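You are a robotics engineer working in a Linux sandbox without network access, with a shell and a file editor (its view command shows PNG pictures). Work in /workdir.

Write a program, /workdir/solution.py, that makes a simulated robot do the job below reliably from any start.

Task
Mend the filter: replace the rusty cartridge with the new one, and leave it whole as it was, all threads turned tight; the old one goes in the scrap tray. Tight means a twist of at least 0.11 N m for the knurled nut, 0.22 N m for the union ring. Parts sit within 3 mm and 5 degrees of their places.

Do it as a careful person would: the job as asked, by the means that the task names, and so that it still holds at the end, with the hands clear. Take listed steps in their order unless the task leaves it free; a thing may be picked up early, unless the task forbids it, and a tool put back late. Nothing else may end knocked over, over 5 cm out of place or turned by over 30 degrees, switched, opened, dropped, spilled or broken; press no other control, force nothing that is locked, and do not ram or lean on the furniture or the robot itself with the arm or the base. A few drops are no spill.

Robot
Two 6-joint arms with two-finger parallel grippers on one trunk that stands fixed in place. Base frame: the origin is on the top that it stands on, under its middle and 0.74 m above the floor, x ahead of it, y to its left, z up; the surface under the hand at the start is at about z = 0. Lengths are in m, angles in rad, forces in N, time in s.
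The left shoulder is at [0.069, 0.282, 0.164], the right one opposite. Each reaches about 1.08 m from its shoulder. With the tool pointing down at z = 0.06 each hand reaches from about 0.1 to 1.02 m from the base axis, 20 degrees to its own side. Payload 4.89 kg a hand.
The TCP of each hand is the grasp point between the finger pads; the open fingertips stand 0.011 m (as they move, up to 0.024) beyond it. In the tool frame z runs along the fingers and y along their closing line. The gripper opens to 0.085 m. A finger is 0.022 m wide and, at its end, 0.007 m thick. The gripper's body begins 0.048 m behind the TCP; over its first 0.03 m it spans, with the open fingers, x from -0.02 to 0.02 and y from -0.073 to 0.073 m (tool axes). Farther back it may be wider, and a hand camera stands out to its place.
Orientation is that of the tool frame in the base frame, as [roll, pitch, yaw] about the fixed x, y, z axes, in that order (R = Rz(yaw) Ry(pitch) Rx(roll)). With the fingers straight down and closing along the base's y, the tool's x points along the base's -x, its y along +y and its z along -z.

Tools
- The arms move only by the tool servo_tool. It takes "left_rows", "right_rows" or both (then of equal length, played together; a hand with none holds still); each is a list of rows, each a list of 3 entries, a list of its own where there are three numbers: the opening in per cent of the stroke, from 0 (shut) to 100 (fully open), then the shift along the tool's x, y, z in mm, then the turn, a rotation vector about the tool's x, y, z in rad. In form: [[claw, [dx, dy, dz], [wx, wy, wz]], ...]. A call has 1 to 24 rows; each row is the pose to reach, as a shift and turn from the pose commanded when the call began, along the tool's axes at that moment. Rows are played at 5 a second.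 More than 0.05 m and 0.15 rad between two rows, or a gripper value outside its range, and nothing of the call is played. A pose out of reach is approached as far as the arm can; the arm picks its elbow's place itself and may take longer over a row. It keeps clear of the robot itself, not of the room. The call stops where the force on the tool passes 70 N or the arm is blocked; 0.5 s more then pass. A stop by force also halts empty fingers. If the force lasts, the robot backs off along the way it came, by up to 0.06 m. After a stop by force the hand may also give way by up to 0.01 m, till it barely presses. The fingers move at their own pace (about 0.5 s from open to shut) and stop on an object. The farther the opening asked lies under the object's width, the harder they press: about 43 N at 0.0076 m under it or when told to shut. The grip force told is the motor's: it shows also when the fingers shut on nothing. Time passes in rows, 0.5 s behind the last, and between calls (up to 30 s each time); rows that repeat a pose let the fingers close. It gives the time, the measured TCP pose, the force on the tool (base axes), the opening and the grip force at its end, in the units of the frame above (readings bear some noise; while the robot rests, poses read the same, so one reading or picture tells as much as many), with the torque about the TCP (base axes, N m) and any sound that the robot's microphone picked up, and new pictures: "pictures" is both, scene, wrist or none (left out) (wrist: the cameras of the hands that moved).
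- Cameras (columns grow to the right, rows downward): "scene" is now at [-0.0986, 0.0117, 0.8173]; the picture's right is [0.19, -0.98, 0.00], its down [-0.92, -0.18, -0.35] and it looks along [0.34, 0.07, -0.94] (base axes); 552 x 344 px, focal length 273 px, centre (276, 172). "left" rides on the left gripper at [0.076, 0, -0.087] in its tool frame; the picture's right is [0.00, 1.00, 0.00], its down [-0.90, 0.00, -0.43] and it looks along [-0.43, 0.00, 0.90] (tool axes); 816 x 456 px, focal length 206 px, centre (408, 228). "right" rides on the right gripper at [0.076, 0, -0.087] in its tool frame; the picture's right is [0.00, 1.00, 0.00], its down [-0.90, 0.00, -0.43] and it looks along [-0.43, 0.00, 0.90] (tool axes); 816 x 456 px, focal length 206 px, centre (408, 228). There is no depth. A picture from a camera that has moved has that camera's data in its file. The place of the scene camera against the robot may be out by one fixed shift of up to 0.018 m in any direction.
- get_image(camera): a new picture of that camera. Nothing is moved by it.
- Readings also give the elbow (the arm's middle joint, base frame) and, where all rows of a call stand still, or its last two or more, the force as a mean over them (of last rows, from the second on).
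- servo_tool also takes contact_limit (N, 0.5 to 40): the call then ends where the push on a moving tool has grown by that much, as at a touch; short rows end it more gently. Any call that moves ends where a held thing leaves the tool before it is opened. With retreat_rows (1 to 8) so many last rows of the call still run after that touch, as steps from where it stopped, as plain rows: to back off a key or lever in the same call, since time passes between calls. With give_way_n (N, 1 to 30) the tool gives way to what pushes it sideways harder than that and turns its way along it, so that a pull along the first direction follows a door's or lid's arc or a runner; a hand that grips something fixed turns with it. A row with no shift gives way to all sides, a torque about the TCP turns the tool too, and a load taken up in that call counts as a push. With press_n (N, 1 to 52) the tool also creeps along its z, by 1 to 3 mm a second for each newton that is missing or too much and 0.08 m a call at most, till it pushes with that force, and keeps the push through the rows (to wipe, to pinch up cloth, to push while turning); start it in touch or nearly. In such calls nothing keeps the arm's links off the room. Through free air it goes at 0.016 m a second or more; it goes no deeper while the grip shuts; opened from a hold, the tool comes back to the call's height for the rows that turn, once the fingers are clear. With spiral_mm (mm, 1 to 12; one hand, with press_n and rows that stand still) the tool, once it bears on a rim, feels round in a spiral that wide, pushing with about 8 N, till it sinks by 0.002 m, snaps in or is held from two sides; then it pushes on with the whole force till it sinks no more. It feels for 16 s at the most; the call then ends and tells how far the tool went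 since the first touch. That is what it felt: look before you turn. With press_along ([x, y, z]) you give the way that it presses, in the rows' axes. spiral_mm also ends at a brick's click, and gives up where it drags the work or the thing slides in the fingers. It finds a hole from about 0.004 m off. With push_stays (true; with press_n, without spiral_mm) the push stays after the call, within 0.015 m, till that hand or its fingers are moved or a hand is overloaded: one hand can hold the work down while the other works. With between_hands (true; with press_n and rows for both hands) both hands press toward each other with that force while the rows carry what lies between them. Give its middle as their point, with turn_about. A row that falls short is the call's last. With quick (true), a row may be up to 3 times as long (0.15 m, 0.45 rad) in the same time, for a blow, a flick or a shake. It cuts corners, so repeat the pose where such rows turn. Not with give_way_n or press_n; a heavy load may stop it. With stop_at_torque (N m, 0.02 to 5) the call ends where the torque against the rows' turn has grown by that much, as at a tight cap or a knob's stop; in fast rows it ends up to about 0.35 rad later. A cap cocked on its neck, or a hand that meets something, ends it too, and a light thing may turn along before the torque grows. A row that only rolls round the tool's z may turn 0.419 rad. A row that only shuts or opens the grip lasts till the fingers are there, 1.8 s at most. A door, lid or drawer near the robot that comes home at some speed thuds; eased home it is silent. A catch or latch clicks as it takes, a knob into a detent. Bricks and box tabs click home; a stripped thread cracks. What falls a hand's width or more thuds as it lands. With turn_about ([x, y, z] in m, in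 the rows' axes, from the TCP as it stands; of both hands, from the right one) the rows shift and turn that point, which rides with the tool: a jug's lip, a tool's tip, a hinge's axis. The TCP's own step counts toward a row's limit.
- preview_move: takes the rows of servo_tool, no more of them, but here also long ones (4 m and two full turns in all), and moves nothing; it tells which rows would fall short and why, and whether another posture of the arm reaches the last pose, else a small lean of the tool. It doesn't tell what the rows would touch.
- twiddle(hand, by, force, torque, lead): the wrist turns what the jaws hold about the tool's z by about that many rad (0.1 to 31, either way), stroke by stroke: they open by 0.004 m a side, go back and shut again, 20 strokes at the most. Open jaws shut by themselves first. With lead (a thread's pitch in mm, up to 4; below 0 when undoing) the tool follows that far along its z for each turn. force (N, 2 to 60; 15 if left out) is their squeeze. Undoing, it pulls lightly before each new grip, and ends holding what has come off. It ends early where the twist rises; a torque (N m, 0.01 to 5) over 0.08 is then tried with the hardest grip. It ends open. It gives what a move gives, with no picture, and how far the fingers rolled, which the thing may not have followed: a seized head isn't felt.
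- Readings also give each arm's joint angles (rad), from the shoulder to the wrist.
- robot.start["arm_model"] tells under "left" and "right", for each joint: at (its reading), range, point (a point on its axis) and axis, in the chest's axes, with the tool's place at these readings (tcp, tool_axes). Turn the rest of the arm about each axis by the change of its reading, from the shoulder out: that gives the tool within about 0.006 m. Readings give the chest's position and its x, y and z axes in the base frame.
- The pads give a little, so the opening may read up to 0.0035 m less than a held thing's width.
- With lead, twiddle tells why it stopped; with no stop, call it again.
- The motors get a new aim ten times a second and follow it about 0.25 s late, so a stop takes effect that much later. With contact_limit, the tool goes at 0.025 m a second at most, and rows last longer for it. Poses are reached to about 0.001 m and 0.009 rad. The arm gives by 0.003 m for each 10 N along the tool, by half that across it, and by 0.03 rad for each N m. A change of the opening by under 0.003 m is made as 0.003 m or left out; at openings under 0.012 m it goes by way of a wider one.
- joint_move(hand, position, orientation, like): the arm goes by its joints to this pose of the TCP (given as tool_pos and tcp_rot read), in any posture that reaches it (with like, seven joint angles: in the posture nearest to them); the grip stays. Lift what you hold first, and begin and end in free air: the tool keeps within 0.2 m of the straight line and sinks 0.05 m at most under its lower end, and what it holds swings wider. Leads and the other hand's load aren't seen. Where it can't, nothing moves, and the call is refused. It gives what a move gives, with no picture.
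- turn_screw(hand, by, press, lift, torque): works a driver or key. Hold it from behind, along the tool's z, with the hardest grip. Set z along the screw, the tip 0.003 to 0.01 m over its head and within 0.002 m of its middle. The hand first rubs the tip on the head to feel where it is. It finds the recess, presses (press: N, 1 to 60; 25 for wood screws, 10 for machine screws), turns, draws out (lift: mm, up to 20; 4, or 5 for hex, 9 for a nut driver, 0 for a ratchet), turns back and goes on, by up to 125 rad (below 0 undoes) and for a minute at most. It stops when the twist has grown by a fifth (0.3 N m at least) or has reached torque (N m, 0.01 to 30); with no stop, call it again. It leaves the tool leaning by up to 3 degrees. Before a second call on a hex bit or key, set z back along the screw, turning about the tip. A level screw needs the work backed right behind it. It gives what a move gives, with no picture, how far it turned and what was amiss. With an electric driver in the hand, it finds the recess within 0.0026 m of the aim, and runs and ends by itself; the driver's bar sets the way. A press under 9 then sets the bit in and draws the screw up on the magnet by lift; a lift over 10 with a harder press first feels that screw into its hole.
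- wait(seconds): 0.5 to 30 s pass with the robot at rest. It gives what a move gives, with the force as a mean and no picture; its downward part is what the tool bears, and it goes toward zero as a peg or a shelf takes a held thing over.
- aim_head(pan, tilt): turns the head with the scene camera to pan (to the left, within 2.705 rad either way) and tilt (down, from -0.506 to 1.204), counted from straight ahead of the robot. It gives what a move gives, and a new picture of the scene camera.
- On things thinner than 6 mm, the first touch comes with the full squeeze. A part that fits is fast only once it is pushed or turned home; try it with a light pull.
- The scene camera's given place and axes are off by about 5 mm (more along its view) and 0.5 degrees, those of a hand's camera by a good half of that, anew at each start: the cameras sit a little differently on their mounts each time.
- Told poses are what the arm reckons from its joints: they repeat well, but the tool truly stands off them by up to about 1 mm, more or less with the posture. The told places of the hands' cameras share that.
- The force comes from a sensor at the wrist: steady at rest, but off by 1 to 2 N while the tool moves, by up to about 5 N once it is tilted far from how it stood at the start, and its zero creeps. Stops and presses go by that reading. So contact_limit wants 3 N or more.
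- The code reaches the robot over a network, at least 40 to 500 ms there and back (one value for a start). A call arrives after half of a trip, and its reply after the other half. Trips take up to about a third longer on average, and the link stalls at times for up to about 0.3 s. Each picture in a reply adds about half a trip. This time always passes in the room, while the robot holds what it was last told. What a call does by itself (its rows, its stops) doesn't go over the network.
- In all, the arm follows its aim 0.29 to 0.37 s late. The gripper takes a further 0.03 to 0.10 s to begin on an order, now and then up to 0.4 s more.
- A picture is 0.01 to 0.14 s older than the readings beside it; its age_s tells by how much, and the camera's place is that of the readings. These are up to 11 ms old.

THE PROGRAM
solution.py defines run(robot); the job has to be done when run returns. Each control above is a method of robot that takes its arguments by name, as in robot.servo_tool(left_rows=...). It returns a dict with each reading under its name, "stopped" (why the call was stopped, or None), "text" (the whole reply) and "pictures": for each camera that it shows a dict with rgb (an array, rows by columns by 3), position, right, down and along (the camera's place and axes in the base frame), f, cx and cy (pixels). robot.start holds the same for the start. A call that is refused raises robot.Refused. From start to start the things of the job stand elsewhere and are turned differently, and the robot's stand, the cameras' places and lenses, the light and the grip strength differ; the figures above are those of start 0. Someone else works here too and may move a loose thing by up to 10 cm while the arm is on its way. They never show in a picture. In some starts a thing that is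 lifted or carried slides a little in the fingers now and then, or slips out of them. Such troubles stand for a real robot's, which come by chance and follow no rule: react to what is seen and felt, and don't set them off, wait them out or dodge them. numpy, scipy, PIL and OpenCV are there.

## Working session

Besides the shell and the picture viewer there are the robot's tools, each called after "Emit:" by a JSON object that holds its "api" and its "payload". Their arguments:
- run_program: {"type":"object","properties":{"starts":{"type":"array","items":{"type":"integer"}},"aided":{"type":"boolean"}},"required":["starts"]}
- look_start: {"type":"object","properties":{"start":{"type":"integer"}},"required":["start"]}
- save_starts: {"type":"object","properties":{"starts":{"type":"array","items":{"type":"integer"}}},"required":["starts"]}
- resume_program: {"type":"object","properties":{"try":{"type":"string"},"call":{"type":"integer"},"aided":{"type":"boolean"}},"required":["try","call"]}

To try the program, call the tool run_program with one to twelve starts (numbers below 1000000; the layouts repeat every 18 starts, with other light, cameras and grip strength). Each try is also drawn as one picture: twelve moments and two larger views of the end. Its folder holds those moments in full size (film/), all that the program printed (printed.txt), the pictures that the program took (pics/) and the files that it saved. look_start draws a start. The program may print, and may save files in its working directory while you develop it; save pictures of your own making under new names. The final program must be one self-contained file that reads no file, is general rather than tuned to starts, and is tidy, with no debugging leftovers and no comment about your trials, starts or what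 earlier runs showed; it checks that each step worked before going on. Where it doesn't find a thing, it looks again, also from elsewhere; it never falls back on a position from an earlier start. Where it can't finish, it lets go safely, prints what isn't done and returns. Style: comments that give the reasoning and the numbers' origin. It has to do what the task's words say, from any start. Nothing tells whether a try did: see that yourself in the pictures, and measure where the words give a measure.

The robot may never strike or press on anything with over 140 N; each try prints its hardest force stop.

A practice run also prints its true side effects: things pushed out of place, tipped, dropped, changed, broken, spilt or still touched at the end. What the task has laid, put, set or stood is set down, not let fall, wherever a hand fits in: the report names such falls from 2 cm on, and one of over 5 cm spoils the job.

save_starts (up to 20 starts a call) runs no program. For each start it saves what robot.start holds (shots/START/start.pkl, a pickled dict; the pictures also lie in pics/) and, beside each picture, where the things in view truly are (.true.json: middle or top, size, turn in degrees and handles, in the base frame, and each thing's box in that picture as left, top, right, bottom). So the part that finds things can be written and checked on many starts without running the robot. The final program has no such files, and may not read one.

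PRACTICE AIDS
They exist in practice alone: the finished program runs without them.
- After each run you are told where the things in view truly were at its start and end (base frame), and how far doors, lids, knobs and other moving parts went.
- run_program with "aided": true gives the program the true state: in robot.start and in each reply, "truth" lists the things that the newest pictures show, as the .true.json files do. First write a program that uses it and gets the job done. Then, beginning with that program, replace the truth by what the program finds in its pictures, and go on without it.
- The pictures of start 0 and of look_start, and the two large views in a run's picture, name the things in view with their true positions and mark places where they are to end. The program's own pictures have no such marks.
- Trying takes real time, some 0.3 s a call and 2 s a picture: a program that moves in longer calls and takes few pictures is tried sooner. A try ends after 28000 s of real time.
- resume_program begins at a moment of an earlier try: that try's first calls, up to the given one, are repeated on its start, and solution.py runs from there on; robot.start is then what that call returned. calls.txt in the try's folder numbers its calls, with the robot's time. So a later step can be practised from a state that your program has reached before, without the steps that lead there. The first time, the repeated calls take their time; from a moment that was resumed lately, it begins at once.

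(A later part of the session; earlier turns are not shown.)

```bash
cd /workdir && sed -n 1,400p dev/p_job.py
```

```text
# ---------------------------------------------------------------- the job

class Bench:
    """What is known of the things on the table, and the ways to look at them and get round them."""

    def __init__(self, robot):
        self.robot, self.camera = robot, Camera()
        self.hand, self.left = Hand(robot, 'right'), Hand(robot, 'left')
        self.leaflet = []
        self.axis = self.ports = self.tray = self.bare = None
        self.seated = [OLD, DISC, NUT, BOWL]
        self.places = {}    # parts on the table: the middle of the foot, and the way to the top
        self.held, self.load = None, []    # the part in the hand, and it as balls in the tool frame

    # -- room

    def fixtures(self, but=None, stack=True):
        """What the hand must not touch at all."""
        solids = TRUNK + LEFT_ARM + self.leaflet
        if self.tray is not None:
            solids.append(block(self.tray, self.tray[2], TRAY_HALF, TRAY_RIM, hollow=True))
        if self.axis is not None:
            solids.append(lambda p: self.axis[0] + WALL_BEHIND - p[:, 0])
        if self.axis is not None and stack:
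            solids += [block(self.axis, self.ports, (0.058, 0.037), 0.008), post(self.axis, 0.027, 0.072),
                       block(self.axis, self.ports, (0.058, 0.015), 0.048), post(self.axis, 0.003, ROD_TOP)]
            solids += [post(self.axis, part.width / 2 + 0.001, part.seat + part.height)
                       for part in self.seated if part is not but]
        return solids

    def solids(self, but=None, stack=True):
        return self.fixtures(but, stack) + [bar(foot, foot + part.height * way, part.shape.radius)
                                            for part, (foot, way) in self.places.items() if part is not but]

    def middle(self, part):
        foot, way = self.places[part]
        return foot + way * part.shape.height / 2

    def in_tray(self, place, margin=0.0):
        return block(self.tray, self.tray[2], TRAY_HALF, 1.0)(place[None])[0] < -margin

    def floor(self, place):
        if self.tray is not None and self.in_tray(place):
            return TRAY_FLOOR
        return 0.008 if block(self.axis, self.ports, (0.058, 0.037), 1.0)(place[None])[0] < 0 else 0.0

    def best_yaw(self, part, foot):
        """The yaw at which the open hand has most room at a standing part, and a good view of it."""
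        place, solids = foot + part.grip * UP, self.solids(but=part)
        yaws = swivel(place)[0] + np.linspace(-ROLL_RANGE, ROLL_RANGE, 31)
        room = np.min([clearance(solids, [Pose(place + rise * UP, yaw, 0.0, part.width + WIDE) for yaw in yaws])
                       for rise in (0, HOVER / 2, HOVER)], axis=0)
        lines = [np.linspace(foot + 0.02 * UP, place + attitude(yaw) @ [0.076, 0, -0.087], 8) for yaw in yaws]
        sight = np.array([min(solid(line).min() for solid in solids) for line in lines])
        best = np.argmax(np.minimum(room, 0.025) + 0.2 * np.minimum(sight, 0.02) - 0.002 * np.abs(yaws - np.pi / 2))
        return yaws[best], room[best]

    def free_spot(self, part, enough=0.08):
        """A place to set a part aside: bare table with room round it, and near the filter."""
        # Within 0.7 of its pedestal the arm reaches at any height that it needs.
        spots = self.bare[np.linalg.norm(self.bare[:, :2] - RIGHT_BASE, axis=1) < 0.7]
        solids = self.solids() + [block(self.tray, self.tray[2], TRAY_HALF, TRAY_RIM)]
        # The right shoulder swings low over the table, out to 0.22 from its pedestal. Near the trunk
        # and the left pedestal there is no room to lean the hand, should the part fall over.
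        solids += [post(RIGHT_BASE, 0.22, 1.0), post((0, 0), 0.13, 1.0), post(LEFT_BASE, 0.2, 1.0)]
        room = np.min([solid(spots + 0.004 * UP) for solid in solids], axis=0) - part.shape.radius
        merit = np.minimum(room, enough) - 0.15 * np.linalg.norm(spots - self.axis, axis=1)
        for index in np.argsort(-merit):
            if room[index] > 0.02 and self.best_yaw(part, spots[index])[1] > 0.015:
                return spots[index]
        raise Stuck(f'there is no room to set the {part.name} down')

    # -- moving

    def go(self, poses, **options):
        """Play poses; returns whether a touch or a twist ended them. Any other stop is a setback."""
        stopped = self.hand.play(poses, **options)
        if self.held and self.hand.width < self.hand.pose.gap - SHUT / 2:
            part, self.held, self.load = self.held, None, []
            raise Setback(f'the {part.name} has slipped from the fingers')
        if stopped == SHORT:
            raise OutOfReach('the hand fell short of its goal')
        if stopped and not options.keys() & {'contact_limit', 'stop_at_torque', 'press_n'}:
            raise Setback(f'the arm was stopped ({stopped})')
        return bool(stopped)

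    def move(self, place=None, step=0.03, hold=0, **changes):
        """A straight move. Changes are fields of the pose, or else options of servo_tool."""
        start = self.hand.pose
        end = start._replace(place=start.place if place is None else place,
                             **{key: changes.pop(key) for key in Pose._fields if key in changes})
        return self.go(between(start, end, step) + [end] * hold, **changes)

    def rise(self, by, aside=0.0):
        """Go up, as far as the arm reaches."""
        with suppress(OutOfReach):
            self.move(self.hand.pose.place + by * UP + aside)

    def settle(self, place):
        """Every move ends up to a millimetre off, anew each time: repeat till the reading agrees."""
        for _ in range(5):
            if np.linalg.norm((place - self.hand.pos)[:2]) < 0.0004 and abs(place[2] - self.hand.pos[2]) < 0.001:
                break
            self.move(place)

    def travel(self, place, yaw, gap=None, tilt=0.0, least_z=0.0):
        """Go up, across with the fingers down, and down, on the lowest way that is clear."""
        gap = self.hand.pose.gap if gap is None else gap
        start, goal = self.hand.pose._replace(gap=gap), Pose(np.array(place, float), yaw, tilt, gap)
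        solids, load = self.solids() + [lambda p: p[:, 2]], self.load
        enough = min(0.02, clearance(solids, [start, goal], load).min() - 0.003)
        ways = []
        for z in np.arange(least_z, 0.47, 0.03):
            tops = [p._replace(place=p.place + max(0, z - p.place[2]) * UP, tilt=0.0) for p in (start, goal)]
            corners = [start, *tops, goal]
            legs = [(a, b) for a, b in zip(corners, corners[1:]) if np.any(a.place != b.place) or a[1:] != b[1:]]
            room = clearance(solids, [goal] + [p for leg in legs for p in between(*leg, 0.015)], load).min()
            ways.append((min(room, enough), -z, legs))
            if room >= enough:
                break
        # Quick rows cut corners, so each corner is repeated.
        legs = max(ways, key=lambda way: way[:2])[2]
        self.go([p for a, b in legs for p in between(a, b, 0.04, 0.3) + [b]][:-1] or [goal], quick=True)

    def park_left_arm(self):
        """Stretch the left arm upward and swing it round to the rear, for its shoulder juts out over
        the table. With the hand this near its own axis, it passes the head with 0.04 to spare."""
        start, gap = self.left.pose, self.left.pose.gap
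        arc = [Pose(np.array([*LEFT_BASE, 0.7]) + 0.26 * heading(a) + WRIST_ASIDE * heading(a - np.pi / 2), a, 0.0, gap)
               for a in np.linspace(0, PARKED, 21)]
        high = start._replace(place=start.place + max(0, 0.55 - start.place[2]) * UP)
        if self.left.play(between(start, high) + between(high, arc[0]) + arc[1:]):
            raise Stuck('the left arm is blocked')

    # -- looking

    def look(self):
        """Take a picture. Parts that it shows to have been moved are noted at their new places."""
        balls = np.array(gripper_balls(self.hand.width) + self.load)
        middles = self.hand.pos + balls[:, :3] @ self.hand.rot.T

        def gripper(p):
            return (np.linalg.norm(p[:, None] - middles, axis=2) - balls[:, 3]).min(axis=1)
        view = View(self.robot.get_image(camera='right')['pictures']['right'], self.camera,
                    [gripper] + shoulder(RIGHT_BASE, self.hand.joints[0] + np.pi / 2))
        for part, (foot, way) in list(self.places.items()):
            middle = self.middle(part)
            if (view.sees(middle, self.solids(but=part))
                    and view.match(part.shape, grid(middle, [0.008, 0.008, 0], [0.002] * 3), way).max() < 0.15):
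                self.locate(part, view, near=middle, least=0.8)
        return view

    def lookouts(self):
        """Views from one lookout after the other, leaving out those that the arm has no room at."""
        for x, y, yaw in LOOKOUTS:
            pose = Pose(np.array([x, y, LOOKOUT_Z]), yaw, 0.0, self.hand.pose.gap)
            if clearance(self.solids(), [pose], self.load)[0] > 0.02:
                self.travel(pose.place, yaw, least_z=LOOKOUT_Z)
                yield self.look()

    def survey(self):
        """Find the leaflet, the filter, the tray and the new cartridge, and calibrate the camera."""
        views, stack = [], [(RING_SHAPE, 0.0), (NUT_FACE, NUT.seat + NUT.height - RING_Z)]
        for view in self.lookouts():
            views.append(view)
            if len(views) < 2:
                continue
            # Clean matches score 0.8 for the leaflet, and 0.5 for the ring, which the bowl half hides.
            if not self.leaflet:
                score, pose = seek_leaflet(views[-2:])
                self.leaflet = [easel(*pose)] if score > 0.4 else []
            if self.leaflet and self.axis is None:
                score, ring = seek(views[-2:], stack, RING_Z, UP, self.solids())
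                if score > 0.3:
                    self.axis, self.ports = ring * [1, 1, 0], self.see_ports(views, ring)
            if self.axis is not None:
                for seen in views:
                    if self.tray is None:
                        self.see_tray(seen)
                    if NEW not in self.places:
                        self.locate(NEW, seen)
                if self.tray is not None and NEW in self.places:
                    break
        else:
            raise Stuck('the leaflet, the filter, the tray and the new cartridge were not all found')
        spots = grid([*TABLE_MIDDLE, 0], [*TABLE_REACH, 0], [0.02, 0.02, 1])
        around = spots[:, None] + [0.04 * heading(a) for a in np.arange(8) * np.pi / 4]
        self.bare = spots[np.max([view.colour('table', view.project(around)) for view in views], axis=0).min(axis=1) > 0.5]
        self.centre_on_filter(stack, RING_Z, (0.215, 0.215), 0.012)

    def see_ports(self, views, ring):
        """The bearing of the red port, whose cap is 0.05 from the axis and 0.035 high."""
        angles = np.arange(0, TURN, 0.05)
        caps = ring * [1, 1, 0] + [0.05 * heading(a) + 0.035 * UP for a in angles]
        redness = np.prod([view.colour('red', view.project(caps)) + 0.1 for view in views], axis=0)
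        return np.angle((redness - redness.min()) ** 2 @ np.exp(1j * angles))

    def look_round(self, place, heights):
        """Views of a place from up to four sides, by rolling the hand above it."""
        views = []
        for k, yaw in enumerate(swivel(place)[0] + np.array([-0.75, -0.25, 0.25, 0.75]) * np.pi):
            pose = Pose(np.array([*place[:2], heights[k % 2]]), yaw, 0.0, 0.06)
            if clearance(self.solids(stack=False), [pose])[0] > 0.01:
                self.travel(pose.place, yaw, pose.gap)
                views.append(self.look())
        return views

    def centre_on_filter(self, stack, z, heights, reach):
        """The camera's errors turn with the hand and the filter doesn't, which tells them apart."""
        views = self.look_round(self.axis, heights)
        score, centre = seek(views, stack, z, UP, [], self.axis[:2], (reach, reach)) if len(views) > 1 else (0, None)
        if score < 0.2:
            raise Setback('the filter is not seen well from above')
        self.axis = sharpen(views, stack, centre, UP, calibrate=True) * [1, 1, 0]

    def see_tray(self, view, near=False):
        score, pose = seek_tray([view], self.tray[:2], (0.13, 0.13)) if near else seek_tray([view])
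        if score > 0.45:
            self.tray = pose
        return score > 0.45

    def locate(self, part, *views, near=None, least=0.5):
        """Note where a part stands, lies or leans, if it matches well enough; returns how well."""
        shape, solids = part.shape, self.solids(but=part)
        clean = 0.65 if part is BOWL else 1.0

        def best(ways, floor, *area):
            found = []
            for way in ways:
                z = floor + shape.radius * np.hypot(*way[:2]) + shape.height / 2 * way[2]
                score, centre = seek(views, [(shape, 0.0)], z, way, solids, *area)
                # Standing is likeliest and lying comes next; the fewer the views, the more that counts.
                found.append((score / clean - {1: 0, 0: 0.1}.get(way[2], 0.15) / len(views), centre, way))
            return max(found, key=lambda match: match[0])

        floor, *area = (0.0, TABLE_MIDDLE, TABLE_REACH) if near is None else (self.floor(near), near[:2], (0.13, 0.13))
        score, centre, way = best([UP], floor, *area)
        if score < 0.85:
            score, centre, way = best([UP] + LYING, floor, *area)
        if score > 0.2 and (score < 0.75 or self.floor(centre) != floor):
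            score, centre, way = best([UP] + LYING + LEANING, self.floor(centre), centre[:2], (0.04, 0.04))
        if score <= least:
            return 0.0
        # What leans may rest on anything, so its height is fitted too.
        centre = sharpen(views, [(shape, 0.0)], centre, way, np.eye(3)[:3 if 0 < way[2] < 1 < len(views) else 2])
        if part in (NUT, BOWL) and part in self.places and way @ self.places[part][1] < -0.9:
            # The two ends look alike, so what was known of them is kept.
            way = -way
        self.places[part] = (centre - way * shape.height / 2, way)
        return score

    def on_filter(self, part, view):
        """Whether a part is seen on the filter, at its seat or up to a thread's travel above it."""
        shape, z = {NUT: (NUT_FACE, NUT.seat + NUT.height), BOWL: (RING_SHAPE, RING_Z)}.get(
            part, (part.shape, part.seat + part.height / 2))
        centres = grid(self.axis + (z + TRAVEL / 2) * UP, [0.001, 0.001, TRAVEL], [0.001] * 3)
        return view.match(shape, centres, UP).max() > 0.35

    def take_stock(self):
        """Look for all that is loose, from above the filter first and then from the lookouts."""
        self.travel(self.axis + 0.24 * UP, np.pi / 2, 0.06, least_z=0.24)
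        view, views = self.look(), self.lookouts()
        # The topmost part may have dropped off the filter, and one in the hand onto it.
        doubted = [part for part in self.seated[-1:] if not self.on_filter(part, view)]
        self.seated += [part for part in PARTS if part not in [*self.seated, *self.places] and self.on_filter(part, view)]
        scores = {part: 0.5 for part in PARTS if part in doubted or part not in self.seated}
        while view:
            for part in [part for part in scores if scores[part] < 0.7]:
                scores[part] = self.locate(part, view, least=scores[part]) or scores[part]
            view = min(scores.values(), default=1) < 0.7 and next(views, None)
        self.seated = [part for part in self.seated if part not in self.places]
        for part in PARTS:
            if part not in [*self.seated, *self.places]:
                raise Stuck(f'the {part.name} is nowhere to be seen')


class Job(Bench):
    """The handling of the parts and the threads."""

    def __init__(self, robot):
        super().__init__(robot)
        self.undone = {NUT_THREAD.name: 0.0, RING_THREAD.name: 0.0}    # turns from tight
        self.bias = {}      # how far off each part is seen when it stands right under the hand
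        self.tried = []     # poses in which the hand has gone for a part that was hard to get at

    # -- parts

    def shut(self, thing):
        self.move(gap=thing.width + SHUT, hold=1, loaded=True)
        # The pads give, so the opening reads less than the width rather than more.
        if not -0.004 < self.hand.width - thing.width < 0.0014:
            raise Setback(f'the fingers did not close on the {thing.name}')

    def grip(self, part, width=None):
        self.shut(part._replace(width=width or part.width))
        foot, way = self.places.pop(part, (self.axis + part.seat * UP, UP))
        foot, way, radius = (foot - self.hand.pos) @ self.hand.rot, way @ self.hand.rot, part.shape.radius
        rim = [np.cos(a) * np.cross(way, [0, 1, 0]) + [0, np.sin(a), 0] for a in np.arange(6) * np.pi / 3]
        levels = np.linspace(0.4 * radius - (RING_HANGS if part is BOWL else 0), part.height, 5)
        self.held, self.load = part, [(*(foot + s * way + 0.7 * radius * out), 0.4 * radius) for s in levels for out in rim]

    def release(self):
        self.held, self.load = None, []
        self.move(gap=min(STROKE, self.hand.width + WIDE), hold=1)

    def unmoved(self, part, within):
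        """Look at a part again, for someone may have moved it while the hand was on its way."""
        middle, way = self.middle(part), self.places[part][1]
        if not self.locate(part, self.look(), near=middle):
            del self.places[part]
            raise Setback(f'the {part.name} is not where it was')
        return self.places[part][1] @ way > 0.9 and np.linalg.norm(self.middle(part) - middle) < within

    def fetch(self, part):
        """Take a part from the table, upright and in the middle of the fingers."""
        for attempt in range(10):
            foot, way = self.places[part]
            yaw, room = self.best_yaw(part, foot)
            if way[2] < 1 or room < 0 or self.failures(Pose(foot + part.grip * UP, yaw, 0.0, None)):
                self.stand_clear(part, again=attempt > 0)
                continue
            self.travel(foot + (part.grip + HOVER) * UP, yaw, part.width + WIDE)
            if not self.unmoved(part, 0.01):
                continue
            grip = self.hand.pose._replace(place=self.places[part][0] + part.grip * UP)
            touched = self.move(grip.place, step=0.02, contact_limit=5)
            if self.unmoved(part, 0.004):
                if not touched:
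                    self.settle(self.places[part][0] + part.grip * UP - self.hand.rot @ self.bias.get(part, np.zeros(3)))
                    return self.grip(part)
                self.tried.append(grip)
            self.rise(HOVER)
        raise Setback(f'the {part.name} could not be taken')

    def failures(self, pose):
        """The failed grips near a pose; one in the same attitude counts for more."""
        return sum(1 + 0.3 * (abs(pose.yaw - other.yaw) < 0.5 and abs(pose.tilt - other.tilt) < 0.1)
                   for other in self.tried if np.linalg.norm(pose.place - other.place) < 0.04)

    def leaning_grip(self, part, extra):
        """The best pose to take a part in, its width there, and the tilt to put it down with.
        Leaning one way and then the other turns it by a quarter toward upright."""
        foot, way = self.places[part]
        middle = foot + part.height / 2 * way
        # A grip is the part's way (a cartridge may stand on either end), how far along it the fingers
        # shut, the width there, and the yaw counted from the part's bearing.
        grips = list(product([way, -way] if part in (OLD, NEW) else [way],
                             (0.5,) if part in (NUT, DISC) else (0.3, 0.55, 0.8), [part.width],
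                             np.arange(0, TURN, np.pi if abs(way[2]) < 1 else TURN / 24)))
        if way[2] == 0 and part.height < STROKE:
            # What has rolled against something can still be taken by its ends.
            grips += [(way, 0.5, part.height, turn) for turn in (-np.pi / 2, np.pi / 2)]
        solids, fixtures, choices = self.solids(but=part) + extra, self.fixtures(), []
        for (way, share, width, turn), tilt in product(grips, np.linspace(-LEAN, LEAN, 5)):
            point, tip = middle + (share - 0.5) * part.height * way, tip_length(width)
            first = swivel(point)[0]
            yaw = first + wrap(np.arctan2(way[1], way[0]) + turn - first)
            # Once put down, the part will be so many quarter turns from upright.
            lean = tilt + np.arctan2(way @ heading(yaw), way[2]) if width == part.width else np.pi
            quarters = next(k for k in (0, 1, -1, 2, -2) if abs(lean - k * np.pi / 2) < LEAN + 0.01)
            # The fingertips go 0.01 past the axis, but their lower corner stays 0.002 off the table.
            place = point - (tip - 0.01) * attitude(yaw, tilt)[:, 2]
            place[2] = max(place[2], self.floor(point) + 0.002 + tip * np.cos(tilt) + 0.011 * abs(np.sin(tilt)))
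            take = Pose(place, yaw, tilt, min(STROKE, width + WIDE))
            path = [take._replace(place=place + z * UP) for z in (0, 0.025, 0.05, 0.08)] + [take._replace(gap=width)]
            # To brush a loose part is a far smaller evil than to meet a fixed one.
            room = min(0.02, clearance(solids, path).min(), 3 * (clearance(fixtures, path).min() - 0.005))
            merit = (min(room, 3 * room) - 0.035 * self.failures(take) - 0.014 * abs(quarters)
                     - 0.002 * abs(tilt) - 0.005 * abs(share - 0.5) - 0.02 * max(0, abs(yaw - first) - 2.4))
            choices.append((merit, way, take, width, lean - quarters * np.pi / 2))
        _, way, *choice = max(choices, key=lambda choice: choice[0])
        self.places[part] = (middle - part.height / 2 * way, way)
        return choice

    def examine(self, part, again):
        """Look at a part from all round, for from one side leaning can't be told from lying farther off.
        Of the bowl, returns the ring as a solid."""
        views = self.look_round(self.middle(part), (0.22, 0.22)) or [self.look()]
        self.locate(part, *views, near=self.middle(part), least=0.3)
        if part is not BOWL:
            return []
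        ring, (foot, axis) = self.middle(BOWL), self.places[BOWL]
        if axis[2] < 1:
            centre, way = seek_glass(views, ring, axis)
            # The ring lies nearer the open end, unless it has slid on while the bowl was carried.
            way = -way if not again and way @ (centre - ring) < 0 else way
            self.places[BOWL] = (centre - BOWL.height / 2 * way, way)
        return [bar(foot, foot + RING_SHAPE.height * axis, RING_SHAPE.radius)]

    def stand_clear(self, part, again):
        """Move a part that lies, leans or is hemmed in to a free spot, turning it toward upright."""
        take, width, tilt = self.leaning_grip(part, self.examine(part, again))
        failures, way = self.failures(take), self.places[part][1]
        for other, (foot, upright) in self.places.items():
            if failures and way[2] < 1 == upright[2] and np.linalg.norm((foot - take.place)[:2]) < 0.09:
                return self.shift(other)
        self.tried.append(take)
        self.travel(take.place + 0.08 * UP, take.yaw, take.gap, take.tilt)
        # After a touch, a firmer finger may nudge its way in between the part and what it lies against.
        touched = self.move(take.place, step=0.003, contact_limit=12 if failures else 5)
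```

```bash
cd /workdir && sed -n 401,800p dev/p_job.py
```

```text
        if touched and self.hand.pos[2] > take.place[2] + 0.006:
            raise Setback(f'the hand met something on its way to the {part.name}')
        self.grip(part, width)
        self.tried.clear()
        self.rise(0.04)
        # The hand needs room both to put the part down and for the leaning grip that may follow.
        spot = self.free_spot(part, enough=0.14)
        yaws = swivel(spot)[0] + np.linspace(-2.4, 2.4, 21)
        room = np.min([clearance(self.solids(), [Pose(spot + z * UP, yaw, lean, take.gap) for yaw in yaws])
                       for z in (0.03, 0.08, 0.14) for lean in (-LEAN, 0.0, LEAN)], axis=0)
        yaw = yaws[np.argmax(np.minimum(room, 0.04) - 0.002 * np.abs(yaws - take.yaw))]
        self.travel(spot + (0.05 + 0.8 * part.height) * UP, yaw, tilt=tilt)
        self.lower(spot)
        self.release()
        way = np.round(attitude(yaw, tilt) @ attitude(take.yaw, take.tilt).T @ way, 6)
        middle = spot + (part.height / 2 if way[2] else part.shape.radius) * UP
        self.places[part] = (middle - part.height / 2 * way, way)
        self.withdraw()

    def shift(self, part):
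        """Move a part that is in the way to a free spot."""
        self.fetch(part)
        self.rise(0.03)
        self.set_aside(part)

    def lower(self, floor):
        """Lower the held part till it bears. It may have slid in the fingers, so go by touch alone."""
        self.move(np.array([*self.hand.pose.place[:2], floor[2] + 0.016]), step=0.004, contact_limit=4)

    def carry(self, part, foot):
        self.travel(foot + (part.grip + 0.045) * UP, self.best_yaw(part, foot)[0])

    def leave_standing(self, part, foot):
        foot = np.array([*self.hand.pos[:2], foot[2]])
        self.release()
        view = self.look()
        self.rise(HOVER + 0.02)
        if not self.locate(part, view, near=foot):
            raise Setback(f'the {part.name} is not where it was set down')
        # It stands where it was held, so the difference is the camera's. Taken up the same way,
        # it will sit in the fingers as it did when it came off the rod.
        off = self.places[part][0] - foot
        if np.linalg.norm(off) < 0.0025:
            self.bias[part] = off @ self.hand.rot

    def set_aside(self, part):
        for _ in range(4):
            foot = self.free_spot(part)
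            self.carry(part, foot)
            self.look()
            if min(solid((foot + 0.004 * UP)[None])[0] for solid in self.solids()) > part.shape.radius + 0.015:
                self.lower(foot)
                return self.leave_standing(part, foot)
        raise Stuck(f'the {part.name} can not be set down')

    def scrap(self):
        """Stand the rusty cartridge in the tray, where it is least in the way of turning the ring."""
        def merit(foot):
            return (self.sector(RING_THREAD, [post(foot, OLD.shape.radius, OLD.height + TRAY_FLOOR)])[0]
                    + 20 * min(self.best_yaw(OLD, foot)[1], 0.015) - np.linalg.norm(foot[:2] - self.tray[:2]))

        def over_tray(foot):
            if not self.see_tray(self.look(), near=True):
                self.rise(0.05)
                if not any(self.see_tray(view) for view in self.lookouts()):
                    raise Stuck('the tray is nowhere to be seen')
                return False
            return self.in_tray(foot, OLD.shape.radius + 0.006)

        for _ in range(5):
            turn = Rotation.from_euler('z', self.tray[2]).as_matrix()
            foot = max([*self.tray[:2], TRAY_FLOOR] + grid([0, 0, 0], [0.033, 0.023, 0], [0.033, 0.023, 1]) @ turn.T,
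                       key=merit)
            self.carry(OLD, foot)
            # The tray is loose too: see that it is still there before lowering and before letting go.
            if over_tray(foot):
                self.lower(foot)
                if over_tray(foot):
                    return self.leave_standing(OLD, foot)
                self.rise(0.05)
        raise Setback('the rusty cartridge could not be set in the tray')

    def over_rod(self, part, by):
        """The TCP's place at which the held part's lowest point is by so much above the rod."""
        return self.axis + (ROD_TOP + by + part.grip + (RING_HANGS if part is BOWL else 0)) * UP

    def lift_off(self, part):
        if part is not NUT:
            seat = self.axis + (part.seat + part.grip) * UP
            self.travel(self.axis + (part.seat + part.height + 0.05) * UP,
                        self.best_yaw(part, self.axis + part.seat * UP)[0], part.width + WIDE)
            if self.move(seat, step=0.02, contact_limit=5):
                raise Setback(f'the fingers met something at the {part.name}')
            self.settle(seat)
        self.grip(part)
        self.draw_off(part)

    def draw_off(self, part):
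        """Lift the held part off the filter by touch, in case a thread or an edge holds it."""
        start = self.hand.pose
        centred = start._replace(place=self.axis + (start.place[2] + 0.016) * UP)
        clear = start._replace(place=self.over_rod(part, 0.012 + overlap(part)))
        if self.go(between(start, centred, 0.004) + between(centred, clear, 0.02), contact_limit=12, loaded=True):
            self.move(start.place, step=0.004, contact_limit=12, loaded=True)
            self.release()
            raise Setback(f'the {part.name} does not come off')
        self.seated.remove(part)

    def slide(self, part):
        """How far below its usual place the held part is seen."""
        hangs = part.grip - part.shape.height / 2 + (RING_HANGS if part is BOWL else 0)
        view = self.look()
        centres = self.hand.pos - (hangs + np.arange(-0.015, overlap(part), 0.001))[:, None] * UP
        scores = view.match(part.shape, centres, UP)
        if scores.max() < 0.3:
            raise Setback(f'the {part.name} is not straight in the fingers')
        return self.hand.pos[2] - hangs - sharpen([view], [(part.shape, 0.0)], centres[scores.argmax()], UP, UP[None])[2]

    def put_on(self, part):
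        """Bring a part from the table down over the rod to its seat, and let go of it there."""
        self.fetch(part)
        # The ring drops onto the bowl's flange only once that is lifted.
        before = self.slide(part) + (RING_HANGS if part is BOWL else 0)
        self.rise(0.03)
        yaw = self.sector(NUT_THREAD)[2] if part is NUT else self.best_yaw(part, self.axis + part.seat * UP)[0]
        self.travel(self.over_rod(part, 0.012 + overlap(part)), yaw)
        slid = max(0.0, self.slide(part) - before)
        if slid > 0.6 * overlap(part):
            raise Setback(f'the {part.name} has slid too far in the fingers')
        # The nut comes to rest on the start of its thread, only 0.004 down the rod's chamfered end.
        # The other parts, if they catch at all, do so farther from their seats.
        seat = part.seat + part.grip + slid + (TRAVEL if part is NUT else 0)
        near = {NUT: 0.0028, BOWL: 0.008}.get(part, 0.005)
        self.settle(self.over_rod(part, slid + 0.01))
        for attempt in range(3):
            if attempt:
                self.go([self.hand.pose] * 2, loaded=True, press_n=6, spiral_mm=2 + attempt)
            self.move(np.array([*self.hand.pose.place[:2], seat - 0.008]), step=0.0025 if part is NUT else 0.004,
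                      contact_limit=4 if part in (NUT, DISC) else 8, loaded=True)
            if self.hand.pos[2] < seat + near:
                break
        self.seated.append(part)
        if self.hand.pos[2] >= seat + near:
            self.draw_off(part)
            raise Setback(f'the {part.name} does not go onto its seat')
        if part is NUT and not self.start_nut(slid):
            # Upside down, as after a fall, the nut looks the same but slides over the thread.
            self.draw_off(NUT)
            self.set_aside(NUT)
            self.places[NUT] = (self.places[NUT][0] + NUT.height * UP, -UP)
            raise Setback('the knurled nut does not take the thread')
        self.release()
        self.withdraw()

    # -- threads

    def on_thread(self, thread, yaw, z, gap, back=0.0):
        place = self.axis + z * UP - attitude(yaw, thread.tilt) @ thread.point - back * heading(yaw)
        return Pose(place, yaw, thread.tilt, gap)

    def way_in(self, thread, yaw, z):
        """Poses from above down to a thread. At the ring the open fingers come down astride the bowl,
        a little drawn back so that the gripper's body passes its top."""
        if thread.tilt == 0:
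            return [self.on_thread(thread, yaw, z + rise, thread.width + WIDE) for rise in (0.03, 0.0)]
        return [self.on_thread(thread, yaw, height, STROKE, back) for height, back in ((0.25, 0.02), (0.13, 0.02), (z, 0))]

    def sector(self, thread, extra=()):
        """The longest and roomiest range of yaw for strokes on a thread: (merit, low, high)."""
        yaws = swivel(self.axis)[0] + np.linspace(*thread.yaws, 37)
        poses = [pose for yaw in yaws for pose in self.way_in(thread, yaw, thread.z)]
        room = clearance(self.solids(stack=False) + list(extra), poses).reshape(len(yaws), -1).min(axis=1)
        return max([(yaws[j] - yaws[i] + 10 * min(room[i:j + 1].min(), 0.035), yaws[i], yaws[j])
                    for j in range(len(yaws)) for i in range(j)
                    if 0.55 < yaws[j] - yaws[i] < thread.sweep + 1e-6 and room[i:j + 1].min() > 0.01],
                   default=(0.0, None, None))

    def level(self, thread, more=0.0):
        """The height at which a thread is gripped, now or after so many more turns of undoing."""
        return thread.z + np.clip((self.undone[thread.name] + more) * thread.pitch, 0, TRAVEL)

    def approach(self, thread, yaw):
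        if yaw is None:
            raise Stuck(f'there is no room to turn the {thread.name}')
        above, *poses = self.way_in(thread, yaw, self.level(thread))
        self.travel(above.place, yaw, above.gap)
        self.move(tilt=thread.tilt)
        for pose in poses:
            if self.move(pose.place, step=0.02, contact_limit=8):
                raise Setback(f'the hand met something on its way to the {thread.name}')

    def withdraw(self):
        """Open the hand and take it up and away from wherever it is."""
        pose = self.hand.pose
        if pose.tilt > (LEAN + RING_THREAD.tilt) / 2:
            # From the ring, the way out is the way in.
            self.move(gap=STROKE, hold=1)
            self.rise(0.063, aside=-0.02 * heading(pose.yaw))
        elif self.hand.width > pose.gap + 0.003:
            self.move(gap=min(STROKE, self.hand.width + AJAR), hold=1)
        self.rise(max(0.0, 0.25 - self.hand.pose.place[2]))
        self.move(tilt=0.0)

    def stroke(self, thread, yaw, z, pace, gap=None, **options):
        """Swing the hand about the filter's axis to a yaw, while its point there goes to height z."""
        start = self.hand.pose
        from_z = (start.place + attitude(start.yaw, thread.tilt) @ thread.point)[2]
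        count = max(1, int(np.ceil(abs(yaw - start.yaw) / pace - 1e-9)))
        poses = [self.on_thread(thread, start.yaw + s * (yaw - start.yaw), from_z + s * (z - from_z), gap or start.gap)
                 for s in np.arange(count + 1) / count]
        # A long roll is refused along with a shift, so a hand that is off the axis goes there first.
        poses = poses[1:] if np.linalg.norm(poses[0].place - start.place) < 0.001 else poses
        return self.go([start._replace(gap=gap)] + poses if gap else poses, loaded=not gap, **options)

    def swing_back(self, thread, yaw):
        self.stroke(thread, yaw, self.level(thread), thread.pace, gap=thread.width + AJAR)

    def turn(self, thread, yaw, pace, push=0.0, **options):
        """A stroke with the fingers shut, following the pitch, or leading it by a push."""
        start = self.hand.pose.yaw
        stopped = self.stroke(thread, yaw, self.level(thread, (yaw - start) / TURN) - push, pace, **options)
        self.undone[thread.name] += (self.hand.pose.yaw - start) / TURN
        return stopped

    def is_fast(self):
        """A light pull of 0.004, which the arm's give makes 13 N: what is loose follows it."""
        place, before = self.hand.pose.place, self.hand.pos[2]
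        self.move(np.array([*place[:2], before + 0.004]), hold=1, loaded=True)
        fast = self.hand.pos[2] - before < 0.0018
        self.move(place, loaded=True)
        return fast

    def undo(self, thread):
        """Turn anticlockwise till the thread lets go; ends with the fingers shut on it."""
        _, low, high = self.sector(thread)
        self.approach(thread, low)
        full = TRAVEL / thread.pitch
        while self.undone[thread.name] < full + 3:
            self.shut(thread)
            self.turn(thread, high, thread.pace)
            if self.undone[thread.name] > full and not self.is_fast():
                self.undone[thread.name] = full
                return
            self.swing_back(thread, low)
        self.undone[thread.name] = full - 1
        raise Setback(f'the {thread.name} does not come free')

    def start_nut(self, slid):
        """Loose on the rod's end the nut could fall, so it is turned on before the fingers open."""
        thread = NUT_THREAD._replace(point=(0, 0, NUT_THREAD.point[2] + slid))
        self.turn(thread, self.sector(thread)[1], thread.pace, push=0.001, stop_at_torque=thread.firm)
        if self.is_fast():
            return True
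        self.undone[thread.name] = TRAVEL / thread.pitch
        return False

    def torque_up(self, thread):
        """Tighten in small steps from a fresh grip; returns whether the twist was reached.
        The readings chatter, so one alone counts for nothing. The sensor's zero shifts with the
        hand's attitude, so it is read with open fingers both before and after."""
        self.move(hold=1)
        zero, twists = self.hand.twist(self.axis), []
        self.shut(thread)
        while len(twists) < 12 and sum(twist - zero > thread.firm for twist in twists) < 2:
            self.turn(thread, self.hand.pose.yaw - thread.nudge, thread.nudge)
            twists.append(self.hand.twist(self.axis))
        self.move(gap=thread.width + AJAR, hold=2)
        return sorted(twists[-4:])[-2] - self.hand.twist(self.axis) > 1.4 * thread.twist

    def do_up(self, thread):
        """Turn clockwise till tight; returns whether that came where the thread should end."""
        _, low, high = self.sector(thread)
        name, full, misses = thread.name, TRAVEL / thread.pitch, 0
        taken = self.undone[name] < full - 0.5
        self.approach(thread, high)
        while self.undone[name] > -3 and misses < 3:
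            self.shut(thread)
            # A stop takes effect 0.3 s late, so the seat is neared in slow strokes. They are also
            # kept short, for over a whole one the sensor's zero shifts by as much as the twist.
            running = self.undone[name] - (high - low) / TURN > 0.2
            pace, end = (thread.pace, low) if running else (thread.slow, max(low, high - 14 * thread.slow))
            stopped = self.turn(thread, end, pace, push=0.0 if taken else 0.001,
                                stop_at_torque=thread.firm * (1.4 if running else 0.8))
            if not taken and self.undone[name] < full - 0.3:
                taken = self.is_fast()
                if not taken:
                    self.undone[name], misses = full, misses + 1
            self.swing_back(thread, high)
            if stopped:
                if self.torque_up(thread):
                    # Tight while still more than 0.002 short of its seat means cross-threaded.
                    return self.undone[name] * thread.pitch < 0.002
                self.swing_back(thread, high)
        return False

    # -- steps

    def remove(self, part):
        if part in self.seated:
            if part is BOWL:
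                if self.sector(RING_THREAD)[1] is None and NEW in self.places:
                    self.shift(NEW)
                self.undo(RING_THREAD)
                self.withdraw()
            if part is NUT:
                if not self.undone[NUT_THREAD.name]:
                    # With the bowl off, the disc and the nut tell the axis better than the ring did.
                    disc, face = DISC.seat + DISC.height / 2, NUT.seat + NUT.height
                    self.centre_on_filter([(DISC.shape, 0.0), (NUT_FACE, face - disc)], disc, (0.215, 0.195), 0.004)
                self.undo(NUT_THREAD)
            self.lift_off(part)
        elif (part is OLD and not self.scrapped()) or (part is BOWL and self.places[BOWL][1][2] < 1):
            # Both have fallen. A lying bowl is too poorly seen to be left in the arm's way.
            self.fetch(part)
            self.rise(0.03)
        if self.held is OLD:
            self.scrap()
        elif self.held:
            self.set_aside(part)

    def scrapped(self):
        foot, way = self.places[OLD]
        return self.in_tray(foot, 0.005) and self.in_tray(foot + OLD.height * way, 0.005)

    def install(self, part):
        if part not in self.seated:
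            self.put_on(part)
        self.check_on_filter(part)
        if part in THREADS:
            if part is BOWL:
                self.see_scrap()
            tight = self.do_up(THREADS[part])
            self.withdraw()
            if not tight:
                self.remove(part)
                raise Setback(f'the {THREADS[part].name} did not run down its thread')

    def check_on_filter(self, part):
        """Look for a part on the filter, from a second side if need be."""
        for yaw in (np.pi / 2, 0.0):
            self.travel(self.axis + 0.24 * UP, yaw, 0.06)
            if self.on_filter(part, self.look()):
                return
        raise Setback(f'the {part.name} is not seen on the filter')

    def see_scrap(self):
        """Look again at the tray and the rusty cartridge, which may have been moved."""
        for view in self.lookouts():
            if self.see_tray(view) and self.locate(OLD, view, near=self.tray * [1, 1, 0]):
                return
        self.take_stock()

    def finish(self):
        self.see_scrap()
        self.remove(OLD)
        self.withdraw()

    def recover(self):
        """Get the hand free and clear, then look for all that is loose: what falls may knock things."""
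        if self.held:
            if self.held in self.seated:
                self.release()
            else:
                self.rise(0.03)
                self.set_aside(self.held)
        self.withdraw()
        if self.bare is not None:
            self.take_stock()

    def attempt(self, step, *parts):
        upset = False
        for _ in range(8):
            try:
                if upset:
                    self.recover()
                return step(*parts)
            except Setback as setback:
                print(f'Setback: {setback}.')
                upset = True
        raise Stuck('too many setbacks')

    def let_go(self):
        """Leave things safe: a held part is set down before the fingers open."""
        if self.held:
            try:
                self.set_aside(self.held)
            except (Setback, Stuck):
                if self.held:
                    self.lower(np.zeros(3))
        self.held, self.load = None, []
        self.withdraw()


def run(robot):
    job = Job(robot)
    steps = [('park the left arm', job.park_left_arm), ('find the things on the table', job.survey)]
    steps += [(f'take off the {part.name}', job.remove, part) for part in (BOWL, NUT, DISC, OLD)]
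    steps += [(f'fit the {part.name}', job.install, part) for part in (NEW, DISC, NUT, BOWL)]
    steps += [('see that the rusty cartridge is in the tray', job.finish)]
    for index, (text, *step) in enumerate(steps):
```

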